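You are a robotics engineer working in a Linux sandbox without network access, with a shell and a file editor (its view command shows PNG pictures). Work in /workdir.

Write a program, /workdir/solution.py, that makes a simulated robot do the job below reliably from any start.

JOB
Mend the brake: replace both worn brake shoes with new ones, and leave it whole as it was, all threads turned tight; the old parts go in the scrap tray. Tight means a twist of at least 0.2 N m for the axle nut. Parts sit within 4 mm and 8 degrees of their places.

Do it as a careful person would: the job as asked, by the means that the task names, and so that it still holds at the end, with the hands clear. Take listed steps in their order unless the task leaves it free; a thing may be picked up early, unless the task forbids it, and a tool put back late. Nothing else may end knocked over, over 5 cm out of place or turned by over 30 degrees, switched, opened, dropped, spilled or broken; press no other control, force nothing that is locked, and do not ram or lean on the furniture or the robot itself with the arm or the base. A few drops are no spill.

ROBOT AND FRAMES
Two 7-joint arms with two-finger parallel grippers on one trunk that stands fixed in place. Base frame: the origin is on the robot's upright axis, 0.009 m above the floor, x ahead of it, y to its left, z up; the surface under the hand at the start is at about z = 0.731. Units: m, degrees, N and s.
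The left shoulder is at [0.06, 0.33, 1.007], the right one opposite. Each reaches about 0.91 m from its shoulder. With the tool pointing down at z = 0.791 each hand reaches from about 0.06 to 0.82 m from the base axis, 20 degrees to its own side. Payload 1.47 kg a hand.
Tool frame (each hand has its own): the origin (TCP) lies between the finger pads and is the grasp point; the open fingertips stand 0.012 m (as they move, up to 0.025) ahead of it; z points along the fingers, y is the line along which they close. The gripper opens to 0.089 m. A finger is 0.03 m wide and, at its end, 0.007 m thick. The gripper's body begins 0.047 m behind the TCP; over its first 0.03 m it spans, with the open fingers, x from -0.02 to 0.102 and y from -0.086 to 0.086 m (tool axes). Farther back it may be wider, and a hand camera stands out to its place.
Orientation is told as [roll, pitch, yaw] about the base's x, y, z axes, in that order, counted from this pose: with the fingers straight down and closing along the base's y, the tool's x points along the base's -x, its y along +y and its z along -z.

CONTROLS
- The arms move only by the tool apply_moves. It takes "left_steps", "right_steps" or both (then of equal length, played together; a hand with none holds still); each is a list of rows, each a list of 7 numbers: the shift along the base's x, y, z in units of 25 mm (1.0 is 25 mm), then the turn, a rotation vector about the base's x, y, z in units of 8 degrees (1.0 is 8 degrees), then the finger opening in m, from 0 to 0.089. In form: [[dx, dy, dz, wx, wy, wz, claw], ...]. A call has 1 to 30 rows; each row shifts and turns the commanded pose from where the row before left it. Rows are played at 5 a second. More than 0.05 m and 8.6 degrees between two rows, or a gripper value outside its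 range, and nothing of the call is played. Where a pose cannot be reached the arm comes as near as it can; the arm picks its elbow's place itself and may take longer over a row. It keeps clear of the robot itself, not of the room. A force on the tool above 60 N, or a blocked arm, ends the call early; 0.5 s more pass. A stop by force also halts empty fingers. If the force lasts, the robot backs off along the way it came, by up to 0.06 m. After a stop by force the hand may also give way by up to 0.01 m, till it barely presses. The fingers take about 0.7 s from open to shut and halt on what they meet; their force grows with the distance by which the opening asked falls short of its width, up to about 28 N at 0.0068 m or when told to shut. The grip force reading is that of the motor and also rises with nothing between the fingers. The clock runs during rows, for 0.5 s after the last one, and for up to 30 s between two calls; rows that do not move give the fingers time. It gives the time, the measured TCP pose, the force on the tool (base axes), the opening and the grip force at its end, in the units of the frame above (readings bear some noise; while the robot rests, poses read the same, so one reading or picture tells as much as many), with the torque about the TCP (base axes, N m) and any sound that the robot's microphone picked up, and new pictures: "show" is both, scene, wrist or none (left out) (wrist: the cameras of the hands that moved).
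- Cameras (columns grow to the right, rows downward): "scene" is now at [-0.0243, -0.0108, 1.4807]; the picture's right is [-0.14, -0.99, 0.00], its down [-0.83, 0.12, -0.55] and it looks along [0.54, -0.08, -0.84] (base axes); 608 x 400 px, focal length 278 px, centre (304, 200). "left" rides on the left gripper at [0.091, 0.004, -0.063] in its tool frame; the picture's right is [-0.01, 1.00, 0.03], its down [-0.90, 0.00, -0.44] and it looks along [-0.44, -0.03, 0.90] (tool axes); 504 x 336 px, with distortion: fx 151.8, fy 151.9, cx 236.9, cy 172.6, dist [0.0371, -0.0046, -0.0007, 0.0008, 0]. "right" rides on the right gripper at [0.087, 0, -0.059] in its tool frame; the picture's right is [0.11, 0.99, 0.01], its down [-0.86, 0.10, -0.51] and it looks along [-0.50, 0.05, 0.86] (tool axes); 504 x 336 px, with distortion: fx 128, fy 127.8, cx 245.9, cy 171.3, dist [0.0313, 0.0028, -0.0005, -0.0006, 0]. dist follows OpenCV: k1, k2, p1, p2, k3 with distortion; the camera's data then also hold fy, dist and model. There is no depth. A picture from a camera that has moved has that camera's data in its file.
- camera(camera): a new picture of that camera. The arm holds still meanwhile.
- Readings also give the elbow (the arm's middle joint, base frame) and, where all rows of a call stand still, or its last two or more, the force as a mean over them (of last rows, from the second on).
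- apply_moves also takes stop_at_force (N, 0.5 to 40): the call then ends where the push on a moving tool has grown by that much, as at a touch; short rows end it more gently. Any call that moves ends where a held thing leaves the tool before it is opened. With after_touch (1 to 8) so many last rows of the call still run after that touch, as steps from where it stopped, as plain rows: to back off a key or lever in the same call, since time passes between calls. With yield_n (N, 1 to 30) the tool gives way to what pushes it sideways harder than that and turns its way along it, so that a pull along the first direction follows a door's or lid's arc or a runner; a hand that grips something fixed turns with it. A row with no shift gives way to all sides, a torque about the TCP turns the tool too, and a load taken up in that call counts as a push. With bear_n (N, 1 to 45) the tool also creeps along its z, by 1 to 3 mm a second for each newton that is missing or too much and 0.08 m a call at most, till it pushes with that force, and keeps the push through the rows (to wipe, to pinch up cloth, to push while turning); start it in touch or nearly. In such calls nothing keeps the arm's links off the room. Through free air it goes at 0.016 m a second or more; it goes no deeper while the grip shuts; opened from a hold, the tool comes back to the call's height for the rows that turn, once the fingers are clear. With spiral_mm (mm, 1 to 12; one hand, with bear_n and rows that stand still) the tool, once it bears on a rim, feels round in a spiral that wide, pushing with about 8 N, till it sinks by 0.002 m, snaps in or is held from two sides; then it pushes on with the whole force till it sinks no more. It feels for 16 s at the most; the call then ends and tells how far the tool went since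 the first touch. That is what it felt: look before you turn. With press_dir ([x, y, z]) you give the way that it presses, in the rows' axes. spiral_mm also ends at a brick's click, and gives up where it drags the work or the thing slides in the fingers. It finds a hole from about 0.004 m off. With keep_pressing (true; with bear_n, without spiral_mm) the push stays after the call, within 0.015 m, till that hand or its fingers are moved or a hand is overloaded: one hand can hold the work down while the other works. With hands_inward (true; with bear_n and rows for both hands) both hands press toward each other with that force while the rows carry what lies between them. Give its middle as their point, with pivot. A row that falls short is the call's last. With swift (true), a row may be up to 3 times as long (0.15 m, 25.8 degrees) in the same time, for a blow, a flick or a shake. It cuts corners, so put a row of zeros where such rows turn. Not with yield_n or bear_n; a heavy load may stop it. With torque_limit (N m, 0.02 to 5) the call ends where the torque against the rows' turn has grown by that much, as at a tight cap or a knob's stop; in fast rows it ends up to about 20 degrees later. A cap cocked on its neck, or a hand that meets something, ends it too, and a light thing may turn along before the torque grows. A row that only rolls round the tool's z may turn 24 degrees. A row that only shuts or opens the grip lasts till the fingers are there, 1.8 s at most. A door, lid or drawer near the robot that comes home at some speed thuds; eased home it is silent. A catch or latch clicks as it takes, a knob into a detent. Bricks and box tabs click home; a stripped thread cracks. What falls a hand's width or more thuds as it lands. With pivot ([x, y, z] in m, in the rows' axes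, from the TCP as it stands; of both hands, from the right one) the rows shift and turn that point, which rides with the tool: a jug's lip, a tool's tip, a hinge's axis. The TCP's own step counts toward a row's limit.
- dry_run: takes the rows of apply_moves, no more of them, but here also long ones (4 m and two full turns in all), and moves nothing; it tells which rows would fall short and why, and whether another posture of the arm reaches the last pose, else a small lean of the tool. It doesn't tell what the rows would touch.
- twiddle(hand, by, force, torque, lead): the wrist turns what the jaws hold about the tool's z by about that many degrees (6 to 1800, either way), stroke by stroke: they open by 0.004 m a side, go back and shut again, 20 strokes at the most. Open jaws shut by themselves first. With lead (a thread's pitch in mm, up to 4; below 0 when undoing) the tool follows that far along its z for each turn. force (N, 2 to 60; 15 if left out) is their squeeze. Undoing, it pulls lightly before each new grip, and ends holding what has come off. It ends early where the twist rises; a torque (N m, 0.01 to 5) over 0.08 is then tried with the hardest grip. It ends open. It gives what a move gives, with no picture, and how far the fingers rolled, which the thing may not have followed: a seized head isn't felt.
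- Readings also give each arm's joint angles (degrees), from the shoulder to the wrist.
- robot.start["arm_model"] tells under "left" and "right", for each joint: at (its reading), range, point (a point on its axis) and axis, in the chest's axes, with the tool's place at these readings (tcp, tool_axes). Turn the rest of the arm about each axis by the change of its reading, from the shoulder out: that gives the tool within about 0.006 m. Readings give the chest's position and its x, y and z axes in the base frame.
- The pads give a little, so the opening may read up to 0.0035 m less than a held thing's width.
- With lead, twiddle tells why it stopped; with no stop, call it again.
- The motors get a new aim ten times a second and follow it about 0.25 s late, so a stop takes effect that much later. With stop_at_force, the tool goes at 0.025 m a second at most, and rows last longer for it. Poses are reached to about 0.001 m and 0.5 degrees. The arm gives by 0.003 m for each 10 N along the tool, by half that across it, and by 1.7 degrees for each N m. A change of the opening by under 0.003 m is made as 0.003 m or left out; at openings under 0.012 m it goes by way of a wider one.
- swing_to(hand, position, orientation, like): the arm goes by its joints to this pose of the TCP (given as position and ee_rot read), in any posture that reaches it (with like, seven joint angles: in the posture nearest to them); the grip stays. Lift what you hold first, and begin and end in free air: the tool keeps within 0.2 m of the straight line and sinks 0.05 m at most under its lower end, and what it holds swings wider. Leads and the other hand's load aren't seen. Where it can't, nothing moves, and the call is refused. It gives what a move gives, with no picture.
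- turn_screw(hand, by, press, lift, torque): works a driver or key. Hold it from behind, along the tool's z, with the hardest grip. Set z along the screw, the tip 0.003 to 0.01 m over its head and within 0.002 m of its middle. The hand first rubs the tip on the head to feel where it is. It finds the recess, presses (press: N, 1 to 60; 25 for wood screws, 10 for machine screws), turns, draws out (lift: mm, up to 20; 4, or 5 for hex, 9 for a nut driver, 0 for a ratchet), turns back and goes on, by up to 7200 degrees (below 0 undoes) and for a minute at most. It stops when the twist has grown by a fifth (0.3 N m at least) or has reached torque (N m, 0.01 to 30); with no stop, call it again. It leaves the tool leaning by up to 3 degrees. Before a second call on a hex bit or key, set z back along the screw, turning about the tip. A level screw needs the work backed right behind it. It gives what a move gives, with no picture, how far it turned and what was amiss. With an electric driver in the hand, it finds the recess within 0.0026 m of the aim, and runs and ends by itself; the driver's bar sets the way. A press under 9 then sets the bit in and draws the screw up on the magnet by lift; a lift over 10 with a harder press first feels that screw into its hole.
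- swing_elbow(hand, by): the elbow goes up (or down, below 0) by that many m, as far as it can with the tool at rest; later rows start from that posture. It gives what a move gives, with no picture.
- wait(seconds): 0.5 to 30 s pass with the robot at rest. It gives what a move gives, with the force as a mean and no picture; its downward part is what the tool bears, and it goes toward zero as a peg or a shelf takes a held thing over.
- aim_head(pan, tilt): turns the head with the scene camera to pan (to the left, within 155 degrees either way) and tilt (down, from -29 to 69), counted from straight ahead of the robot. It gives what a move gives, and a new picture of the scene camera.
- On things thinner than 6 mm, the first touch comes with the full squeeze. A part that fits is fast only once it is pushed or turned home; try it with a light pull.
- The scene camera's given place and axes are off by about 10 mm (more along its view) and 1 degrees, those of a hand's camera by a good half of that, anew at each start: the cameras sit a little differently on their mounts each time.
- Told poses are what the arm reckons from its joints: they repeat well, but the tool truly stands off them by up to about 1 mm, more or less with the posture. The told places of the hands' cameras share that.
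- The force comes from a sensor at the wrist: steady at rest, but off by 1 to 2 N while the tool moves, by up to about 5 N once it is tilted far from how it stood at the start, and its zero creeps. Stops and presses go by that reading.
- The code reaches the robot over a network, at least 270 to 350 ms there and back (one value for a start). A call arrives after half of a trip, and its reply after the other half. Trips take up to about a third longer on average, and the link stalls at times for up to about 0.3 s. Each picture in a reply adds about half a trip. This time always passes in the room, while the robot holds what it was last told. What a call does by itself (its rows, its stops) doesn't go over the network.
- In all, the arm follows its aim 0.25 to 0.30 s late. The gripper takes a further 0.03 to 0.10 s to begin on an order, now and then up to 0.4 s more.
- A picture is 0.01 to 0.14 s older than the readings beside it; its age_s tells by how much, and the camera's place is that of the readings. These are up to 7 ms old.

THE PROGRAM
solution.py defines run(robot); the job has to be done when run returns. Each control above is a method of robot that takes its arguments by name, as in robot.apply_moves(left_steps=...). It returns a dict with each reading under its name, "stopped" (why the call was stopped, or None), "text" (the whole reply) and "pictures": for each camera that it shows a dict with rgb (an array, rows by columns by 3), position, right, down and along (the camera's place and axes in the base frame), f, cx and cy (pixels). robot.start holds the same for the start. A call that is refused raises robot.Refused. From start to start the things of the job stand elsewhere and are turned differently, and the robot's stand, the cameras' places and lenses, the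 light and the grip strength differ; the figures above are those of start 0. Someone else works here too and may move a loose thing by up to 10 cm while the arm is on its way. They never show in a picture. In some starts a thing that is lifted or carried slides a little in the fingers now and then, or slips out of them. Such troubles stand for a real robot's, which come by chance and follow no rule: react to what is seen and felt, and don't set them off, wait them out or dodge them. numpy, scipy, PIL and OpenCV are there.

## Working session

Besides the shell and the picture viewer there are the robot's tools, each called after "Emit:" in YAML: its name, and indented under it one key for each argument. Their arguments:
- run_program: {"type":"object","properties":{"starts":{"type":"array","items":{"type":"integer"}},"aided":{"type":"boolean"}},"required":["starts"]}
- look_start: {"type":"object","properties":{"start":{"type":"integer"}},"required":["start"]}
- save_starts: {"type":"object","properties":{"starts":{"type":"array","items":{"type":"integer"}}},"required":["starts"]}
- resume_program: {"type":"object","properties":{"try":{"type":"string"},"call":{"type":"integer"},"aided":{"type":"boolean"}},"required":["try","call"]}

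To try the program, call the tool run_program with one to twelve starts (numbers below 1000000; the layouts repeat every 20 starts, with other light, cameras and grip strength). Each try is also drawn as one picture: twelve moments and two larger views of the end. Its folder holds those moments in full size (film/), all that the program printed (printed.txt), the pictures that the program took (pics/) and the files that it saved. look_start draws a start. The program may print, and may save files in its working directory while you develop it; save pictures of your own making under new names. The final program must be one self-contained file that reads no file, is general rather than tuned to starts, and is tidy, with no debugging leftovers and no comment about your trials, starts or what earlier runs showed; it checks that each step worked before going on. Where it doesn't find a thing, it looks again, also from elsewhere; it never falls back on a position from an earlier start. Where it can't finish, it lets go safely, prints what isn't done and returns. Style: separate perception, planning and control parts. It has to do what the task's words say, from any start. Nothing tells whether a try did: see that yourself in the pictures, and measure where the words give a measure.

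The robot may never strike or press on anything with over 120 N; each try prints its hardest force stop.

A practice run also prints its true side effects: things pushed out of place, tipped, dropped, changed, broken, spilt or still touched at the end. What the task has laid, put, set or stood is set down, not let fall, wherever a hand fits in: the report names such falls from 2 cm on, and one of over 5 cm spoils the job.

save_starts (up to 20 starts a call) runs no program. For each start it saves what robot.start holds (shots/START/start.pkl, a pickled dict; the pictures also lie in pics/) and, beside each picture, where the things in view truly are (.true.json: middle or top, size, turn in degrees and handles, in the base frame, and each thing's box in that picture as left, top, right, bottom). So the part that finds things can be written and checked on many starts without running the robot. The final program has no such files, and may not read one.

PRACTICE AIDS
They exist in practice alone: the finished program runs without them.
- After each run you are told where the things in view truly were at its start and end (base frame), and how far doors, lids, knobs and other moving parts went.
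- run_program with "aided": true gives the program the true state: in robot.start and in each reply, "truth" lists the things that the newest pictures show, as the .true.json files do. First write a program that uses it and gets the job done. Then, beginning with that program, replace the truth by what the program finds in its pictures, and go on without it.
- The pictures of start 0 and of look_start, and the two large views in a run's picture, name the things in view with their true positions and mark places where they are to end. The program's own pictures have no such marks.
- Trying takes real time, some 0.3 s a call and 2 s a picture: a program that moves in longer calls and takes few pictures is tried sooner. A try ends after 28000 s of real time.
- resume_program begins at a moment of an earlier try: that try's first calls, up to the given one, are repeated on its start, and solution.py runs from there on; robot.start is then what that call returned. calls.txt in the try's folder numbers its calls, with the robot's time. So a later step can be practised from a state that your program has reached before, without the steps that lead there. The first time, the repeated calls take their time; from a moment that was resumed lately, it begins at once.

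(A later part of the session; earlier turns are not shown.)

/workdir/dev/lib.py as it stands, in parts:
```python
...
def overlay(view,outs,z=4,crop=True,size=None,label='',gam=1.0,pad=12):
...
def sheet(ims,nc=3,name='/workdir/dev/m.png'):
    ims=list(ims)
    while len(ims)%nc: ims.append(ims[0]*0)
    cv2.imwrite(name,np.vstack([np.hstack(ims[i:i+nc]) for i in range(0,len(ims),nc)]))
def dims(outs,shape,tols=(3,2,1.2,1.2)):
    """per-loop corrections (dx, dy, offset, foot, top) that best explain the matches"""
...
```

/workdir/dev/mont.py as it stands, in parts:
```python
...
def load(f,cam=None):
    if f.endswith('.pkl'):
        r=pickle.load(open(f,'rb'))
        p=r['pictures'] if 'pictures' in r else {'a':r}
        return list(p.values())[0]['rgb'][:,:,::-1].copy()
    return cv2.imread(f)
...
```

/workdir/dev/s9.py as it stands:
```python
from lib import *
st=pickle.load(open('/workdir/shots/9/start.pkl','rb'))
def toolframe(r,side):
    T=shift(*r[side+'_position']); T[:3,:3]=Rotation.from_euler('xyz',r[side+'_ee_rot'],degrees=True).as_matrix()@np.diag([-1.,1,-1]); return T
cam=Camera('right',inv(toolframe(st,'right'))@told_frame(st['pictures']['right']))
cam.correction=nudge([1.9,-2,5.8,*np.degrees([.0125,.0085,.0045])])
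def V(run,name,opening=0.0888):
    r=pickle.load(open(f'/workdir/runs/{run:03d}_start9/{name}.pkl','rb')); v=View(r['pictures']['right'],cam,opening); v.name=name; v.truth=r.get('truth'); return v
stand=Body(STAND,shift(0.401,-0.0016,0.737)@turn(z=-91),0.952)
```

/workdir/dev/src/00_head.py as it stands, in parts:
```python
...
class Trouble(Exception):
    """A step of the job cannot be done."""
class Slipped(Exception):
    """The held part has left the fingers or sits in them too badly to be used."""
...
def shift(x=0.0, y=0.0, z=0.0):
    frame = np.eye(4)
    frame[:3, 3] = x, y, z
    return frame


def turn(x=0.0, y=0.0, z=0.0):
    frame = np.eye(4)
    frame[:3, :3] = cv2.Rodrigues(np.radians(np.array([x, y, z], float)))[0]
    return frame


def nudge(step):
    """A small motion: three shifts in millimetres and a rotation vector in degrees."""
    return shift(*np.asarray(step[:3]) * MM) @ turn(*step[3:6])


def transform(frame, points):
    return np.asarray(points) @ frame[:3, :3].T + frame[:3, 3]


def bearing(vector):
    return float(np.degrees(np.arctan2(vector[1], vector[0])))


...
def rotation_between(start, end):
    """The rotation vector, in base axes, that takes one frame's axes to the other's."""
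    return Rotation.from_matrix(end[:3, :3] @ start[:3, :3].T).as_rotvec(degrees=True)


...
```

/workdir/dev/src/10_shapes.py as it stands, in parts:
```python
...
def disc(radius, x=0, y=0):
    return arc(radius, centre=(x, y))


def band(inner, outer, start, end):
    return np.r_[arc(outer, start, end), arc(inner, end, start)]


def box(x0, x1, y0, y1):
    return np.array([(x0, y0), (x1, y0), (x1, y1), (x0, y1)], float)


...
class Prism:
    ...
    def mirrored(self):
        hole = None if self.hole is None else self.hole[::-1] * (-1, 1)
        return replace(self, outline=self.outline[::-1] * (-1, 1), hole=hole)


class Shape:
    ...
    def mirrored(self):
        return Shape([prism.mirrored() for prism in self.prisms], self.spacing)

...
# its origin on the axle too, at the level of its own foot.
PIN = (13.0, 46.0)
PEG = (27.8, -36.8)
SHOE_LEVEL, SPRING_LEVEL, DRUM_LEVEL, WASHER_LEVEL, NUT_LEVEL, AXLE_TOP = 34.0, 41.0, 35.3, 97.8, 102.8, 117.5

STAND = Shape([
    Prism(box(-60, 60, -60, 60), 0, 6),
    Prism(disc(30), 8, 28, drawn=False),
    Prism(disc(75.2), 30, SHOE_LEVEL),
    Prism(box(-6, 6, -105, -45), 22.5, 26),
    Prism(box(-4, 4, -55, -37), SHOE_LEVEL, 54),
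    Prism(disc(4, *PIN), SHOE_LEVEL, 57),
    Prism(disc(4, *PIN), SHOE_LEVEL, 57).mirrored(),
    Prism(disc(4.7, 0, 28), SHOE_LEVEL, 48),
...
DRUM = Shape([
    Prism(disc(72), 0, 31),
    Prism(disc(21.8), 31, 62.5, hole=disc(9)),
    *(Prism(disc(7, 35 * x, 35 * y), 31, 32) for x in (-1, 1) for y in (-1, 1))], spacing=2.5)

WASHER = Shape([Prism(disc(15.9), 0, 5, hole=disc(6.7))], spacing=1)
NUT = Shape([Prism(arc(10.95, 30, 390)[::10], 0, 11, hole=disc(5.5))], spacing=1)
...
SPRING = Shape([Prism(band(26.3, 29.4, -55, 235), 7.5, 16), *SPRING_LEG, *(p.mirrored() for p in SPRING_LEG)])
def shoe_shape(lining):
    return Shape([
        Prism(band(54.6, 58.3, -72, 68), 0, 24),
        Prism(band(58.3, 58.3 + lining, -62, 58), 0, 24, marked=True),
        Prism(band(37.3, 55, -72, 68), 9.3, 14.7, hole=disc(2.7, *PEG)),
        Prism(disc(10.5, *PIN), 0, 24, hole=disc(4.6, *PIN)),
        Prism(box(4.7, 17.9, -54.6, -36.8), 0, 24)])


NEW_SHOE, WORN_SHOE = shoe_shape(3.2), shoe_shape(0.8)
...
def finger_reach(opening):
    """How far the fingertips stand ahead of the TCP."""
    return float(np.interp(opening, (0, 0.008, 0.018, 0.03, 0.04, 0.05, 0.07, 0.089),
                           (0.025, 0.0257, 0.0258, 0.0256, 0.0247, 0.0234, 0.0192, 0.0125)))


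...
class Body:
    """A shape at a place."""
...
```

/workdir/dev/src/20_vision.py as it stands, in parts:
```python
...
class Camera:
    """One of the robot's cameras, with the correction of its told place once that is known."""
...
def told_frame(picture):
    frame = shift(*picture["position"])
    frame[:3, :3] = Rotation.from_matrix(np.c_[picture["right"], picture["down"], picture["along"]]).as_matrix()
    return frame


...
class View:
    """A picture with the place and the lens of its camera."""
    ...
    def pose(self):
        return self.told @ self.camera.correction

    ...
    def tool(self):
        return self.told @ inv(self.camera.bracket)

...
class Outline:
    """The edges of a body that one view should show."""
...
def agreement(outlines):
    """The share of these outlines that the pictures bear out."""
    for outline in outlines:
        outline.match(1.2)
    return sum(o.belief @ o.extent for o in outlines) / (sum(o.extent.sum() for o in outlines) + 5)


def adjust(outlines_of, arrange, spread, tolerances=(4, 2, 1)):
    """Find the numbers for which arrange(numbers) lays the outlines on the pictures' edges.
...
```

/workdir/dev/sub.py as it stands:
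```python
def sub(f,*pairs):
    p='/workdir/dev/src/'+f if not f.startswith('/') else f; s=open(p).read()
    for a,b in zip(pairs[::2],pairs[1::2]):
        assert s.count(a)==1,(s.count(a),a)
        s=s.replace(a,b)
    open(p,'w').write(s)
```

View /workdir/dev/m.png

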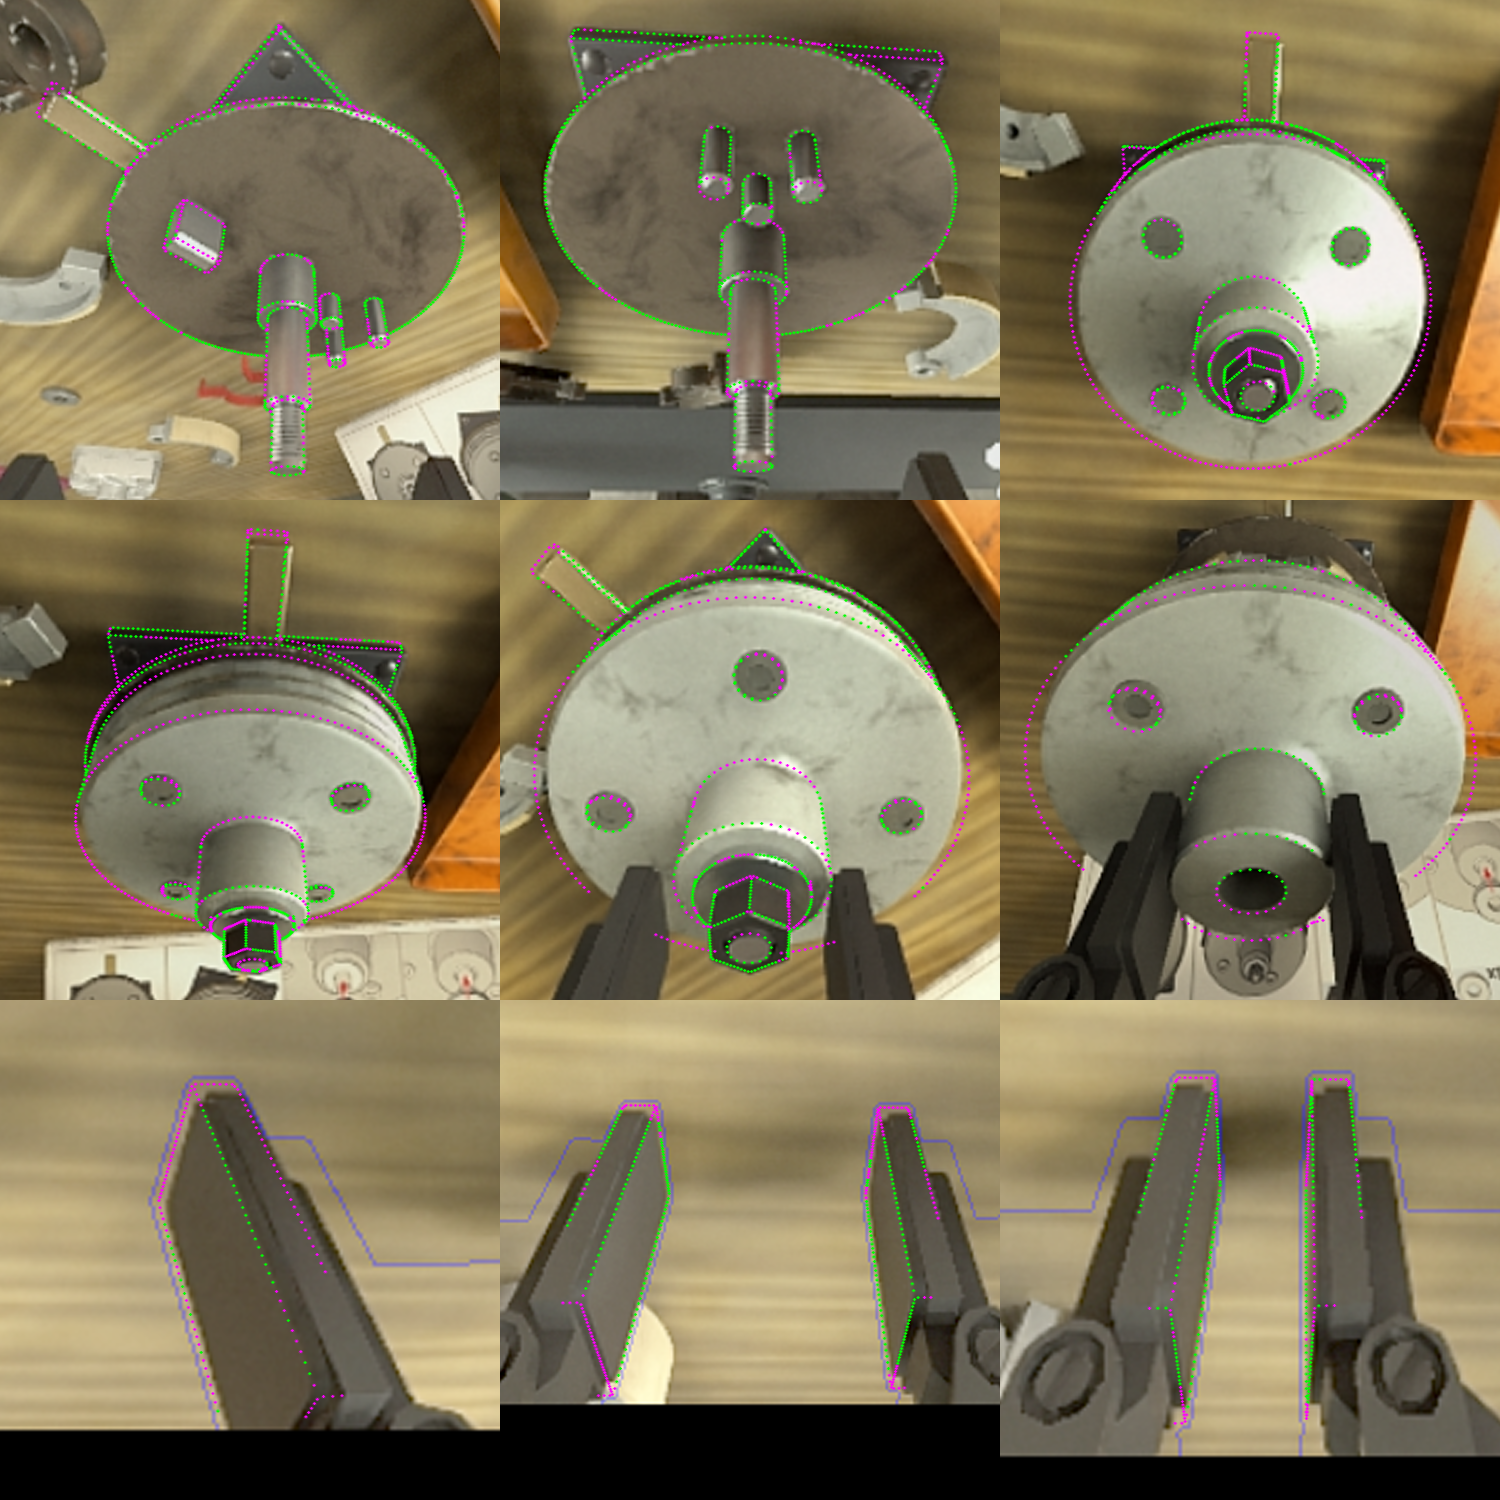

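```bash
cd /workdir/dev && python3 - <<'E'
from sub import sub
sub('10_shapes.py','box(-60, 60, -60, 60), 0, 6','box(-61, 61, -61, 61), 0, 8','-105, -45','-103, -45','*PIN), SHOE_LEVEL, 57),','*PIN), SHOE_LEVEL, 56),','SHOE_LEVEL, 57).mirrored','SHOE_LEVEL, 56).mirrored',
'    Prism(disc(72), 0, 31),\n','    Prism(disc(67.5), 0, 31),\n    *(Prism(disc(72), z, z + 4) for z in (2, 11, 20)),\n','disc(7, 35 * x, 35 * y), 31, 32)','disc(7.8, 35 * x, 35 * y), 29, 31, marked=True)')
E
cat >> s9.py <<'E'
stand.pose=stand.pose@nudge([-.46,0,0,0,0,1.0]); cam.correction=cam.correction@nudge([0.1,-.55,.3,-.13,.06,-.12])
at=lambda z,yaw=0:stand.pose@shift(z=z*MM*.952)@turn(z=yaw)
def fit(b,vs,others=(),spread=(3,3,1,1,1,3)):
    P=b.pose.copy()
    def arr(n): b.pose=P@nudge(n)
    mk=lambda:[Outline(v,b,others) for v in vs]
    n=adjust(mk,arr,spread); o=mk(); print(vs[0].name,n,round(agreement(o),2)); return o
E
cat > u1.py <<'E'
from s9 import *
drum=Body(DRUM,at(DRUM_LEVEL),.952); wash=Body(WASHER,at(WASHER_LEVEL),.952); nut=Body(NUT,at(105,135),.952)
B=[stand,drum,wash,nut]; ims=[]
o=fit(drum,[V(4,'drum'),V(4,'drum2'),V(5,'nut0',0.05),V(4,'leaf'),V(4,'shoeB')],B); ims+=[overlay(x.view,[x]) for x in o[1:2]+o[4:]]
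dims(o,DRUM)
sh=Body(NEW_SHOE,shift(0.532,-0.266,0.737)@turn(z=76)@shift(-0.0305),.952)
o=fit(sh,[V(4,'shoeA'),V(4,'shoeA2'),V(11,'p0_0',0.026)]); ims+=[overlay(x.view,[x]) for x in (o[0],o[2])]
v=V(11,'p0_2',0.008); s2=Body(NEW_SHOE,v.tool@DOWN@shift(z=-0.041)@turn(z=-90)@shift(-0.0542),.952); o+=fit(s2,[v]); ims.append(overlay(v,o[-1:]))
dims(o,NEW_SHOE)
sp=Body(SPRING,at(SPRING_LEVEL),.952); w=[Body(WORN_SHOE,at(SHOE_LEVEL),.952),Body(WORN_SHOE.mirrored(),at(SHOE_LEVEL),.952)]; B=[stand,sp,*w]
vs=[V(6,f'in{i}') for i in range(5)]+[V(7,'sp0',0.066)]
o=fit(sp,vs,B); o2=fit(w[0],vs,B); ims+=[overlay(vs[i],[o[i],o2[i]],gam=0.6) for i in (0,5)]
s3=Body(SPRING,shift(.499,-.139,.733)@turn(z=-91)@turn(x=-7),.952); o+=fit(s3,[V(7,'sp6'),V(11,'p0_0',0.026)],spread=(3,3,3,3,3,3)); ims+=[overlay(x.view,[x]) for x in o[-2:]]
dims(o,SPRING); dims(o2,WORN_SHOE)
sheet(ims)
E
python3 u1.py
```

```text
drum [-0.34 -0.16  0.54  0.68  0.26 -0.19] 0.47
0 c [0. 0.] half [67.5 67.5] | dxy [-0.06  0.18] off 1.61 foot 0.0 (0/0) top 29.5 (327/524)
1 c [0. 0.] half [72. 72.] | dxy [0.14 0.59] off 0.54 foot 4.0 (152/188) top 4.1 (148/184)
2 c [0. 0.] half [72. 72.] | dxy [-0.07  0.98] off 1.05 foot 11.2 (105/186) top 11.3 (109/191)
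3 c [0. 0.] half [72. 72.] | dxy [0.07 0.36] off 0.39 foot 23.3 (118/204) top 23.4 (250/420)
4 c [0. 0.] half [21.8 21.8] | dxy [-0.13  0.86] off -0.04 foot 32.9 (43/89) top 62.2 (75/158)
5 c [0. 0.] half [9. 9.] | dxy [0. 0.] off 0.00 foot 31.0 (0/0) top 62.5 (0/0)
6 c [-35. -35.] half [7.8 7.8] | dxy [-0.02  0.64] off -0.02 foot 29.0 (0/0) top 30.6 (59/80)
7 c [-35.  35.] half [7.8 7.8] | dxy [0.27 0.58] off 0.17 foot 29.0 (0/0) top 29.9 (39/55)
8 c [ 35. -35.] half [7.8 7.8] | dxy [0.03 0.42] off 0.23 foot 29.0 (0/0) top 30.9 (54/80)
9 c [35. 35.] half [7.8 7.8] | dxy [0.62 0.07] off 0.29 foot 29.0 (0/0) top 30.2 (20/40)
shoeA [ 1.24  0.46  0.95 -0.76  0.45  1.44] 0.53
p0_2 [ 0.14  0.72  1.44 -0.63  0.33 -0.9 ] 0.38
0 c [37.58 -0.7 ] half [20.71 54.75] | dxy [ 0.06 -0.03] off -0.07 foot -0.2 (7/22) top 24.0 (230/312)
1 c [44.42 -1.07] half [17.05 53.23] | dxy [0.06 0.02] off 0.07 foot 0.2 (75/106) top 23.9 (392/588)
2 c [33.26 -0.66] half [21.73 51.65] | dxy [0.6  0.14] off 0.93 foot 10.0 (65/110) top 15.0 (159/235)
3 c [ 27.8 -36.8] half [2.7 2.7] | dxy [-1.43  0.02] off 0.11 foot 10.0 (2/5) top 14.6 (16/22)
4 c [13. 46.] half [10.5 10.5] | dxy [ 0.12 -0.73] off 0.14 foot 5.9 (21/54) top 18.4 (94/164)
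5 c [13. 46.] half [4.6 4.6] | dxy [-0.59  2.1 ] off 0.11 foot -0.0 (3/7) top 27.3 (29/76)
6 c [ 11.3 -45.7] half [6.6 8.9] | dxy [-0.21 -0.24] off -0.13 foot 0.2 (15/50) top 18.4 (51/78)
in0 [ 0.29  0.72  0.6   0.34 -0.04 -0.75] 0.62
in0 [ 1.27  0.32 -0.49  0.65 -1.94  0.52] 0.38
sp6 [ 0.36 -1.89  1.09 -0.26 -0.22  0.65] 0.51
0 c [0.   2.66] half [29.4  26.74] | dxy [ 0.03 -0.11] off -0.21 foot 7.6 (413/650) top 15.9 (899/1379)
1 c [ 21.75 -29.4 ] half [7.21 8.35] | dxy [0.26 0.26] off -0.21 foot 8.3 (42/65) top 15.6 (120/192)
2 c [ 27.8 -36.8] half [1.8 1.8] | dxy [ 0.69 -0.83] off 0.20 foot 1.2 (2/8) top 15.3 (20/48)
3 c [-21.75 -29.4 ] half [7.21 8.35] | dxy [-0.04  0.29] off -0.23 foot 7.7 (33/59) top 15.6 (133/192)
4 c [-27.8 -36.8] half [1.8 1.8] | dxy [-0.21  0.21] off 0.15 foot -0.0 (5/10) top 15.5 (14/48)
0 c [37.58 -0.7 ] half [20.71 54.75] | dxy [ 0.36 -0.04] off 0.10 foot -0.9 (2/8) top 23.5 (216/572)
1 c [43.22 -1.03] half [15.85 51.15] | dxy [0.54 0.5 ] off -0.40 foot -1.8 (18/58) top 23.8 (499/910)
2 c [33.26 -0.66] half [21.73 51.65] | dxy [0.17 0.84] off 0.40 foot 13.9 (104/166) top 14.5 (190/340)
3 c [ 27.8 -36.8] half [2.7 2.7] | dxy [-0.15 -0.29] off 0.93 foot 9.1 (0/5) top 14.8 (6/25)
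4 c [13. 46.] half [10.5 10.5] | dxy [-0.53 -1.77] off -0.21 foot 0.8 (1/8) top 23.8 (52/197)
5 c [13. 46.] half [4.6 4.6] | dxy [0.11 0.2 ] off 0.29 foot 0.0 (0/0) top 21.5 (57/101)
6 c [ 11.3 -45.7] half [6.6 8.9] | dxy [-0.58 -1.28] off -0.29 foot -0.0 (0/0) top 19.1 (95/213)
```

View /workdir/dev/m.png

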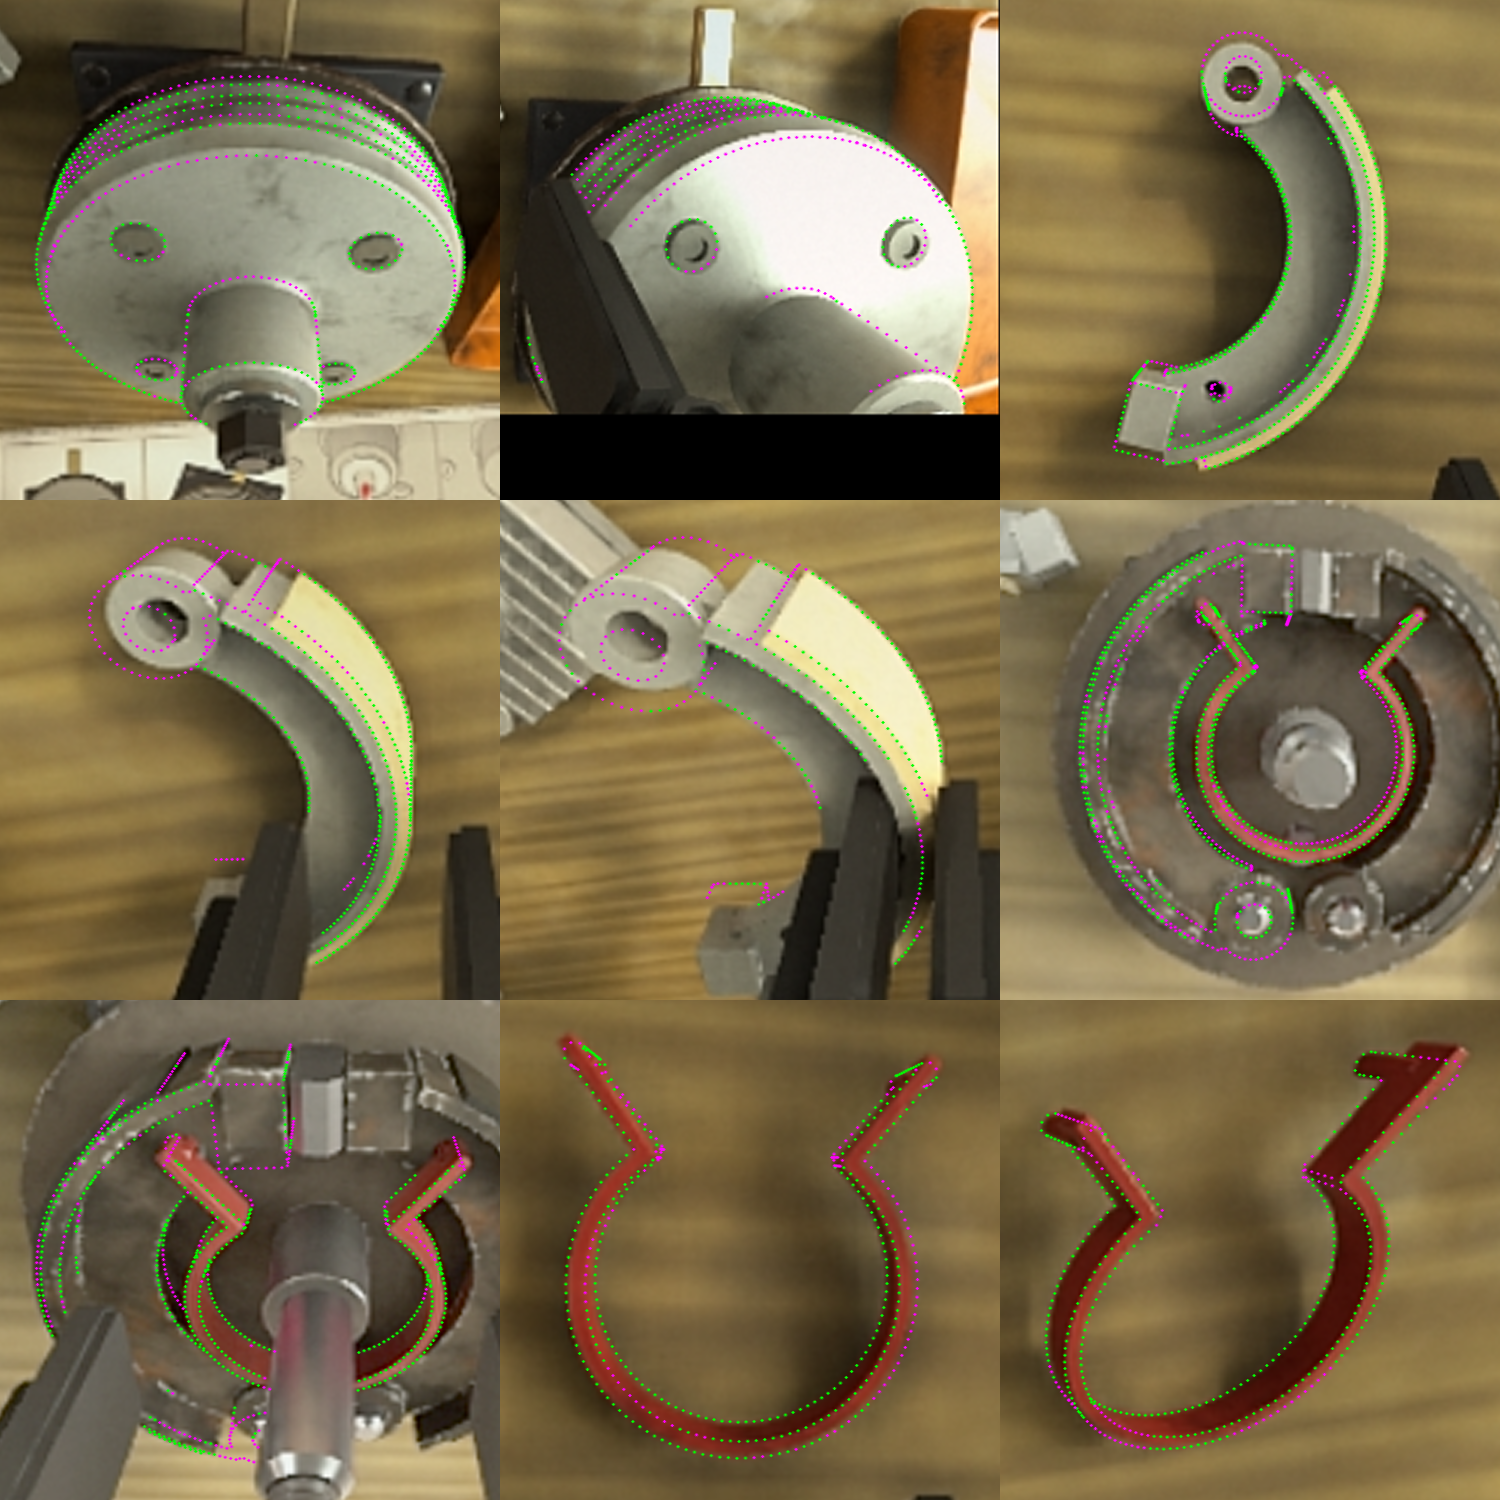

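```bash
cd /workdir/dev && python3 - <<'E'
from sub import sub
sub('10_shapes.py','disc(67.5), 0, 31','disc(69), 0, 30.5','Prism(disc(72), z, z + 4) for z in (2, 11, 20)','Prism(disc(72.3), z, z + 2.5) for z in (3, 12, 21)','disc(21.8), 31,','disc(21.8), 30.5,','disc(7.8, 35 * x, 35 * y), 29, 31,','disc(8, 35 * x, 35 * y), 29, 30.5,',
'band(54.6, 58.3, -72, 68)','band(54.6, 58.3, -73, 62)','lining, -62, 58','lining, -64, 54','band(37.3, 55, -72, 68), 9.3, 14.7','band(37, 55, -72, 66), 9, 15','Prism(disc(10.5, *PIN), 0, 24','Prism(disc(10.5, *PIN), 4, 20','-54.6, -36.8), 0, 24','-54.6, -36.8), 4, 20',
'SHOE_LEVEL, SPRING_LEVEL, DRUM_LEVEL, WASHER_LEVEL, NUT_LEVEL, AXLE_TOP = 34.0, 41.0','SHOE_LEVEL, SPRING_LEVEL, DRUM_LEVEL, WASHER_LEVEL, NUT_LEVEL, AXLE_TOP = 34.0, 41.5')
E
python3 u1.py
```

```text
drum [-0.29  0.02 -0.16  0.33  0.16 -0.39] 0.55
0 c [0. 0.] half [69. 69.] | dxy [-0.09  0.05] off 0.35 foot -0.0 (0/0) top 29.9 (340/533)
1 c [0. 0.] half [72.3 72.3] | dxy [0.11 0.38] off 0.23 foot 4.3 (156/194) top 4.4 (156/194)
2 c [0. 0.] half [72.3 72.3] | dxy [-0.24  0.55] off 0.65 foot 11.6 (105/190) top 14.6 (97/194)
3 c [0. 0.] half [72.3 72.3] | dxy [-0.02  0.09] off 0.10 foot 23.5 (127/216) top 23.5 (228/362)
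4 c [0. 0.] half [21.8 21.8] | dxy [-0.06  0.46] off -0.00 foot 33.5 (44/91) top 62.7 (75/156)
5 c [0. 0.] half [9. 9.] | dxy [0. 0.] off 0.00 foot 30.5 (0/0) top 62.5 (0/0)
6 c [-35. -35.] half [8. 8.] | dxy [0.09 0.17] off -0.22 foot 29.0 (0/0) top 31.1 (59/80)
7 c [-35.  35.] half [8. 8.] | dxy [0.2  0.37] off 0.01 foot 29.0 (0/0) top 30.6 (39/55)
8 c [ 35. -35.] half [8. 8.] | dxy [0.15 0.18] off 0.01 foot 29.0 (0/0) top 31.3 (54/80)
9 c [35. 35.] half [8. 8.] | dxy [0.59 0.12] off 0.12 foot 29.0 (0/0) top 30.7 (21/40)
shoeA [ 1.55  0.29  0.32 -0.67 -0.16  1.06] 0.63
p0_2 [ 0.24  0.28  0.43 -0.75 -0.29  1.62] 0.52
0 c [37.13 -2.14] half [21.17 53.61] | dxy [0.15 0.18] off 0.07 foot 0.6 (12/20) top 24.3 (230/310)
1 c [43.51 -2.76] half [17.95 52.52] | dxy [0.04 0.1 ] off 0.05 foot 0.5 (81/100) top 24.0 (398/576)
2 c [33.22 -1.03] half [21.78 51.28] | dxy [-0.28  0.23] off 0.02 foot 10.1 (70/116) top 15.3 (167/244)
3 c [ 27.8 -36.8] half [2.7 2.7] | dxy [-1.36  0.24] off 0.10 foot 9.8 (2/5) top 14.8 (15/22)
4 c [13. 46.] half [10.5 10.5] | dxy [-0.23 -0.43] off 0.31 foot 7.3 (35/63) top 18.3 (116/176)
5 c [13. 46.] half [4.6 4.6] | dxy [-0.32 -0.58] off -0.16 foot 6.7 (5/12) top 18.8 (58/76)
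6 c [ 11.3 -45.7] half [6.6 8.9] | dxy [-0.12 -0.32] off -0.08 foot 3.6 (15/37) top 18.2 (53/75)
in0 [ 0.29  0.72  0.13  0.34 -0.04 -0.76] 0.62
in0 [ 1.42  0.56 -0.39  0.71 -1.72  0.23] 0.41
sp6 [ 0.36 -1.89  1.09 -0.26 -0.22  0.65] 0.51
0 c [0.   2.66] half [29.4  26.74] | dxy [ 0.03 -0.11] off -0.21 foot 7.6 (413/650) top 15.9 (899/1379)
1 c [ 21.75 -29.4 ] half [7.21 8.35] | dxy [0.26 0.26] off -0.21 foot 8.3 (42/65) top 15.6 (120/192)
2 c [ 27.8 -36.8] half [1.8 1.8] | dxy [ 0.69 -0.83] off 0.20 foot 1.2 (2/8) top 15.3 (20/48)
3 c [-21.75 -29.4 ] half [7.21 8.35] | dxy [-0.04  0.29] off -0.23 foot 7.7 (34/61) top 15.6 (133/192)
4 c [-27.8 -36.8] half [1.8 1.8] | dxy [-0.21  0.21] off 0.14 foot -0.0 (5/10) top 15.5 (14/48)
0 c [37.13 -2.14] half [21.17 53.61] | dxy [0.49 0.13] off 0.10 foot -0.6 (3/8) top 23.2 (217/571)
1 c [42.31 -2.65] half [16.76 50.47] | dxy [0.24 0.17] off -0.39 foot -1.9 (13/50) top 24.0 (495/893)
2 c [33.22 -1.03] half [21.78 51.28] | dxy [0.2  0.61] off 0.32 foot 13.8 (98/162) top 14.6 (216/394)
3 c [ 27.8 -36.8] half [2.7 2.7] | dxy [-0.15 -0.49] off 1.02 foot 8.9 (1/5) top 14.9 (6/25)
4 c [13. 46.] half [10.5 10.5] | dxy [-0.59 -0.91] off -0.01 foot 4.5 (16/51) top 17.8 (98/220)
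5 c [13. 46.] half [4.6 4.6] | dxy [-0.17  0.18] off 0.38 foot 4.0 (0/0) top 21.0 (20/36)
6 c [ 11.3 -45.7] half [6.6 8.9] | dxy [-0.52 -1.24] off -0.30 foot 7.0 (22/52) top 18.6 (94/203)
```

View /workdir/dev/m.png

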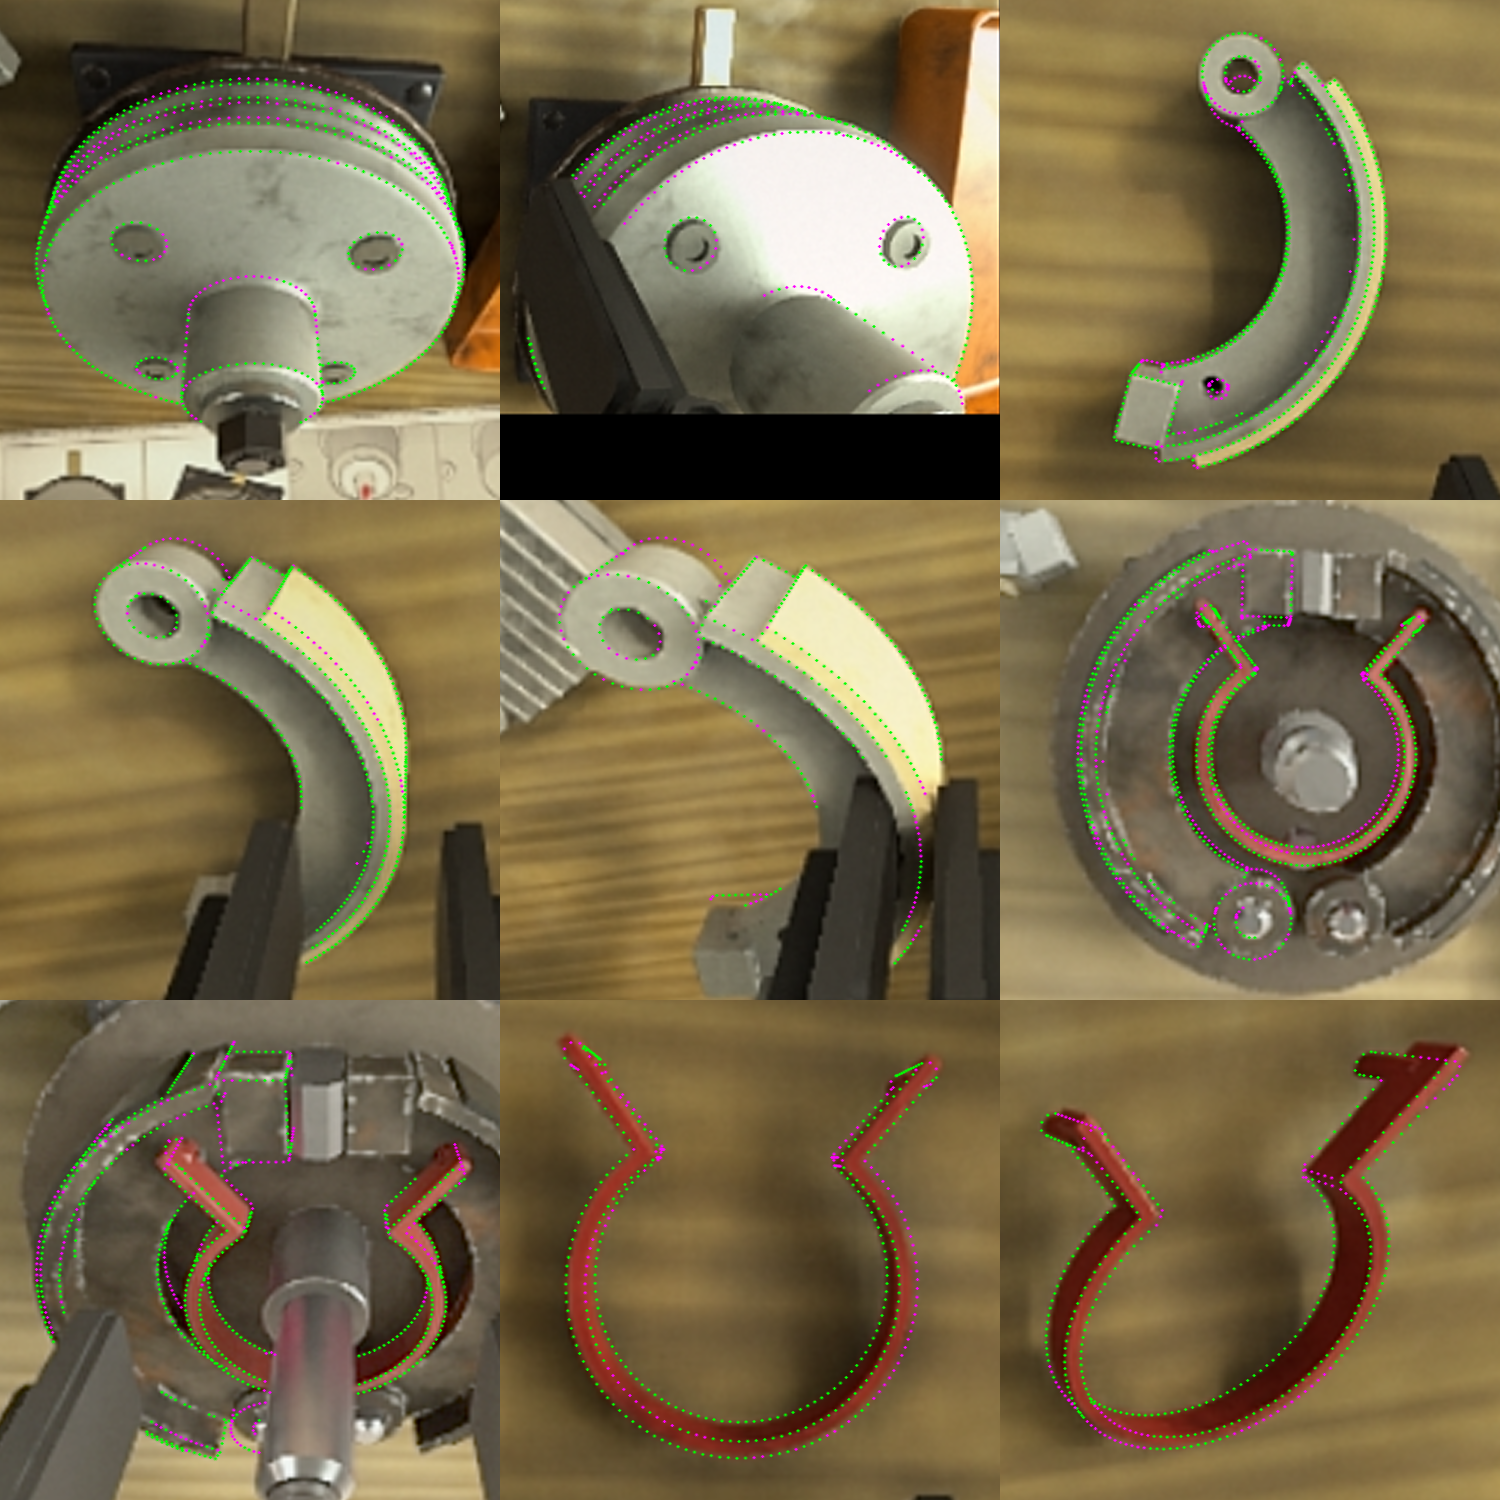

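```bash
cd /workdir/dev && python3 - <<'E'
from sub import sub
sub('10_shapes.py','Prism(disc(10.5, *PIN), 4, 20','Prism(disc(10.7, *PIN), 6, 18.3','-54.6, -36.8), 4, 20','-55, -37), 6, 18.3','66), 9, 15','66), 9.5, 15','PIN = (13.0, 46.0)','PIN = (12.9, 45.6)','disc(69), 0','disc(69.3), 0')
E
cat > src/40_planning.py <<'E'
# ======================================================================================
# Planning: what each arm reaches, how to take a part, and where to put it
# ======================================================================================

class Kinematics:
    """Reach and postures of one arm, from the model that the robot tells."""

    def __init__(self, start, side):
        model = start["arm_model"][side]
        chest = shift(*start["chest position"])
        chest[:3, :3] = np.transpose(start["chest axes"])
        self.points = transform(chest, model["point"])
        self.axes = np.array(model["axis"]) @ chest[:3, :3].T
        self.readings = np.array(model["at"])
        self.tool = chest @ shift(*model["tcp"])
        self.tool[:3, :3] = chest[:3, :3] @ np.transpose(model["tool_axes"])
        self.shoulder, elbow, wrist = self.points[[1, 3, 5]]
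        self.length = norm(elbow - self.shoulder) + norm(wrist - elbow)
        self.wrist = transform(inv(self.tool), wrist)

    def outward(self, pose):
        """The bearing of a pose from the shoulder."""
        return bearing(pose[:3, 3] - self.shoulder)

    def roll(self, pose):
        """How far the last joint stands from its middle in the upright posture."""
        return (bearing(pose[:3, 0]) - self.outward(pose) + 180) % 360 - 180

    def spare_reach(self, pose):
        x, y, z = transform(inv(pose), self.shoulder)
        return self.length - np.hypot(np.hypot(x, y) - norm(self.wrist[:2]), z - self.wrist[2])

    def strain(self, pose):
        """0 for an easy pose, more near the limits of the arm, infinite beyond them."""
        spare, roll, radius = self.spare_reach(pose), abs(self.roll(pose)), norm(pose[:2, 3] - self.shoulder[:2])
        if spare < 0.004 or roll > 168 or radius < 0.17:
            return np.inf
        return max(0, 1 - spare / 0.04) ** 2 + max(0, roll - 150) / 36 + max(0, 0.3 - radius) * 8

    def posture(self, pose):
        """Joint angles for a pose, with the elbow up in the plane of the arm."""
        sense = np.sign(self.axes[0, 2])
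        joints = np.array([sense * self.outward(pose), 20, 0, 100, 0, 60, -sense * self.roll(pose)], float)
        for _ in range(60):
            moved, columns = np.eye(4), []
            for axis, point, angle in zip(self.axes, self.points, joints - self.readings):
                columns.append((moved[:3, :3] @ axis, transform(moved, point)))
                moved = moved @ shift(*point) @ turn(*axis * angle) @ shift(*-point)
            tool = moved @ self.tool
            slopes = np.array([np.r_[np.cross(axis, tool[:3, 3] - point), axis / 4, (i == 2) / 20]
                               for i, (axis, point) in enumerate(columns)])
            miss = np.r_[pose[:3, 3] - tool[:3, 3], np.radians(rotation_between(tool, pose)) / 4,
                         -np.radians(joints[2]) / 20]
            step = np.degrees(np.linalg.solve(slopes @ slopes.T + 1e-4 * np.eye(7), slopes @ miss))
            joints += step * min(1, 15 / abs(step).max())
            if abs(step).max() < 0.01:
                break
        return joints

    def rest(self):
        """A pose out of the way of the other arm and of the head's view."""
        x, y, z = self.shoulder
        return shift(x + 0.24, y + np.sign(y) * 0.16, z + 0.09) @ turn(z=-np.sign(y) * 30) @ DOWN

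    def route(self, start, end):
        """Poses that lead from one pose to another in arcs about the shoulder, the end included."""
        radii = [norm(pose[:2, 3] - self.shoulder[:2]) for pose in (start, end)]
        ends = np.array([(self.outward(pose), radius, pose[2, 3], self.roll(pose))
                         for pose, radius in zip((start, end), radii)])
        stages = np.linspace(*ends, int(abs(radii[1] - radii[0]) / 0.15) + 2)[1:-1]
        return [shift(*self.shoulder[:2]) @ turn(z=outward) @ shift(radius, 0, z) @ turn(z=roll) @ leaning(end)
                for outward, radius, z, roll in stages] + [end]


def leaning(pose):
    """The turn of a tool pose without its heading."""
    return turn(z=-bearing(pose[:3, 0])) @ shift(*-pose[:3, 3]) @ pose


def at_height(pose, z):
    return shift(z=z - pose[2, 3]) @ pose


E
cat > src/50_control.py <<'E'
# ======================================================================================
# Control: one arm with its gripper and camera
# ======================================================================================

WIDE = 0.089


class Arm:
    ROW_SHIFT, ROW_TURN, ROWS = 0.025, 8.0, 30

    def __init__(self, robot, side):
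        self.robot, self.side = robot, side
        self.kinematics = Kinematics(robot.start, side)
        self.load = None  # the part in the fingers
        self._read(robot.start)
        self.aim, self.claw = self.pose, min(self.opening, WIDE)
        self.camera = Camera(side, inv(self.pose) @ told_frame(robot.start["pictures"][side]))

    def _read(self, reply):
        angles = Rotation.from_euler("xyz", reply[f"{self.side}_ee_rot"], degrees=True)
        self.pose = shift(*reply[f"{self.side}_position"]) @ turn(*angles.as_rotvec(degrees=True)) @ turn(y=180)
        self.opening = reply[f"{self.side}_gripper_width"]
        self.force = np.array(reply[f"{self.side}_force"])
        self.stop = reply.get("stopped") or ""
        if self.stop:
            self.aim = self.pose
        if self.load:
            self.load.pose = self.pose @ self.load.in_hand
            if "left the tool" in self.stop or self.opening < 0.6 * self.load.width:
                raise Slipped(f"the {self.load.name} slipped out of the fingers")

    def _play(self, rows, **options):
        self._read(self.robot.apply_moves(**{f"{self.side}_steps": rows}, **options))

    def look(self):
        return View(self.robot.camera(camera=self.side)["pictures"][self.side], self.camera, self.opening)

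    def grip(self, opening):
        self.claw = float(min(opening, WIDE))
        self._play([[0.0] * 6 + [self.claw]] * 2)

    def move(self, target, step=0.03, touch=None):
        """Go in a straight line, with touch only till that force is felt. Tells whether it got there."""
        way, twist = target[:3, 3] - self.aim[:3, 3], rotation_between(self.aim, target)
        count = int(max(norm(way) / step, norm(twist) / self.ROW_TURN)) + 1
        row = [*(way / count / self.ROW_SHIFT).tolist(), *(twist / count / self.ROW_TURN).tolist(), self.claw]
        self.aim = target
        for done in range(0, count, self.ROWS):
            self._play([row] * min(self.ROWS, count - done), **({"stop_at_force": touch} if touch else {}))
            if self.stop:
                return False
        return True

    def swing(self, target):
        angles = Rotation.from_matrix((target @ turn(y=180))[:3, :3]).as_euler("xyz", degrees=True)
        reply = self.robot.swing_to(hand=self.side, position=target[:3, 3].tolist(), orientation=angles.tolist(),
                                    like=self.kinematics.posture(target).tolist())
        self.aim = target
        self._read(reply)
        if self.stop:
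            raise Trouble(f"the {self.side} arm was stopped on its way: {self.stop}")

    def rise(self, z):
        if self.aim[2, 3] < z - MM:
            self.move(at_height(self.aim, z))

    def travel(self, target, clear):
        """Go to a pose, or to the place over it at the clear height, without sinking below that."""
        self.rise(clear)
        for pose in self.kinematics.route(self.aim, at_height(target, max(clear, target[2, 3]))):
            self.swing(pose)

    def twiddle(self, **options):
        """Turn what is between the fingers stroke by stroke. Tells why that stopped, if it did."""
        self._read(self.robot.twiddle(hand=self.side, **options))
        self.aim, self.claw = self.pose, self.opening
        return self.stop


E
cat > dbg0.py <<'E'

import pickle
LOG=[]
def shot(robot,arm,tag):
    r=robot.camera(camera=arm.side if arm else 'scene'); p=list(r['pictures'].values())[0]
    LOG.append(dict(tag=tag,cam=arm.side if arm else 'scene',pic=p,opening=arm.opening if arm else None,bracket=arm.camera.bracket if arm else None,truth=r.get('truth')))
def run(robot):
    arms=[Arm(robot,s) for s in ('left','right')]
    d=[t for t in robot.start['truth'] if 'drum' in t['name']][0]; s=d['size'][0]/.144
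    z=d['foot_top_z'][0]-0.0353*s; B=shift(*d['centre'][:2],z)@turn(z=d['yaw']); clear=z+0.17
    try:
        for a in arms: a.swing(a.kinematics.rest())
        shot(robot,None,'head')
        for a,spots in zip(arms,(((-0.22,-0.08),(-0.03,-0.16)),((0.3,-0.02),(0.13,-0.13)))):
            k=a.kinematics
            for x,y in spots:
                c=B@shift(x,y,0.3); h=k.outward(c)
                T=shift(*c[:3,3])@turn(z=h)@turn(y=-27)@DOWN@shift(*-a.camera.bracket[:3,3])
                a.travel(T,clear); shot(robot,a,'map')
            for roll,w in zip((-135,-45,45,135),(0.07,0.05,0.035,0.018)):
                a.grip(w); a.travel(shift(*B[:3,3])@turn(z=k.outward(B)+roll)@DOWN,clear-0.01); shot(robot,a,'cal')
            c=B@shift(-0.06 if a.side=='left' else 0.04,-0.17,0.045)
            T=shift(*c[:3,3])@turn(z=d['yaw']+(0 if a.side=='left' else 180))@DOWN
            a.travel(T,clear); a.move(T); out=[]
            for i,(st,f) in enumerate(((0.002,3),(0.001,3),(0.001,3),(0.001,6))):
                a.move(shift(z=-0.028)@a.aim,st,f); out.append((round((a.pose[2,3]-finger_reach(a.opening))*1000,1),float(a.force[2]))); a.move(shift(z=0.004)@a.aim)
            print(a.side,'z %.4f'%z,out); LOG[-1]['touch']=out
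            a.grip(WIDE); a.travel(k.rest(),clear)
    finally:
        pickle.dump(LOG,open('log.pkl','wb'))
E
cat src/*.py dbg0.py > ../solution.py; python3 -c "
from lib import *
st=pickle.load(open('/workdir/shots/9/start.pkl','rb')); print(st.keys())
for s in ('left','right'):
    k=Kinematics(st,s); t=time.time(); print(k.length,k.wrist,k.posture(k.rest()),k.strain(k.rest()),time.time()-t); T=shift(.667,.01,.91)@DOWN; print(k.posture(T),k.spare_reach(T)*1000)
"; df -h /workdir
```

```text
dict_keys(['stopped', 'text', 'time_s', 'left_position', 'left_ee_rot', 'left_force', 'left_torque', 'left_gripper_width', 'left_finger_force', 'left_joint angles', 'left_elbow', 'right_position', 'right_ee_rot', 'right_force', 'right_torque', 'right_gripper_width', 'right_finger_force', 'right_joint angles', 'right_elbow', 'chest position', 'chest axes', 'head pan, tilt', 'pictures', 'arm_model'])
0.6488512125290167 [ 0.06  0.05 -0.25] [-33.67 -36.39   0.   127.67  -0.    88.72 -63.69] 0.09244718370304694 0.0066986083984375
[27.84 50.43 -0.   51.74 -0.01 77.83 27.82] 20.283768654961843
0.6487202689983063 [ 0.06 -0.05 -0.25] [-33.7  -36.42  -0.   127.71  -0.01  88.71 -63.69] 0.09244718370304694 0.005126237869262695
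[29.22 54.53  0.   44.54 -0.   80.92 29.24] 11.460950614913923
Filesystem      Size  Used Avail Use% Mounted on
/dev/vda        252G  1.6G   80G   2% /
```

Emit:
run_program:
  starts: [18]
  aided: true

```text
start 18: the program ran to its end; ended at 127 s after 71 calls; force stops 0; side effects: none; picture: runs/013_start18/film.png
truly, at the start (base frame, m): new brake shoe middle [0.683, -0.215, 0.743], turned 95.0 degrees; new brake shoe middle [0.623, -0.106, 0.743], turned -80.0 degrees; ribbed alloy drum middle [0.667, 0.01, 0.798], turned -81.0 degrees; axle washer middle [0.667, 0.01, 0.832], turned -81.0 degrees; axle nut middle [0.667, 0.01, 0.842], turned 108.0 degrees; scrap top [0.638, 0.222, 0.736], turned -84.0 degrees; scrap tray middle [0.638, 0.222, 0.746], turned -84.0 degrees
truly, at the end (base frame, m): new brake shoe middle [0.683, -0.215, 0.743], turned 95.0 degrees; new brake shoe middle [0.623, -0.106, 0.743], turned -80.0 degrees; ribbed alloy drum middle [0.667, 0.01, 0.798], turned -81.0 degrees; axle washer middle [0.667, 0.01, 0.832], turned -81.0 degrees; axle nut middle [0.667, 0.01, 0.842], turned 108.0 degrees; scrap top [0.638, 0.222, 0.736], turned -84.0 degrees
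left z 0.7317 [(np.float64(730.9), 0.6), (np.float64(730.8), 0.4), (np.float64(730.7), 0.5), (np.float64(730.6), 0.6)]
right z 0.7317 [(np.float64(731.1), 0.6), (np.float64(731.3), 0.4), (np.float64(731.1), 0.6), (np.float64(731.3), 0.6)]
```

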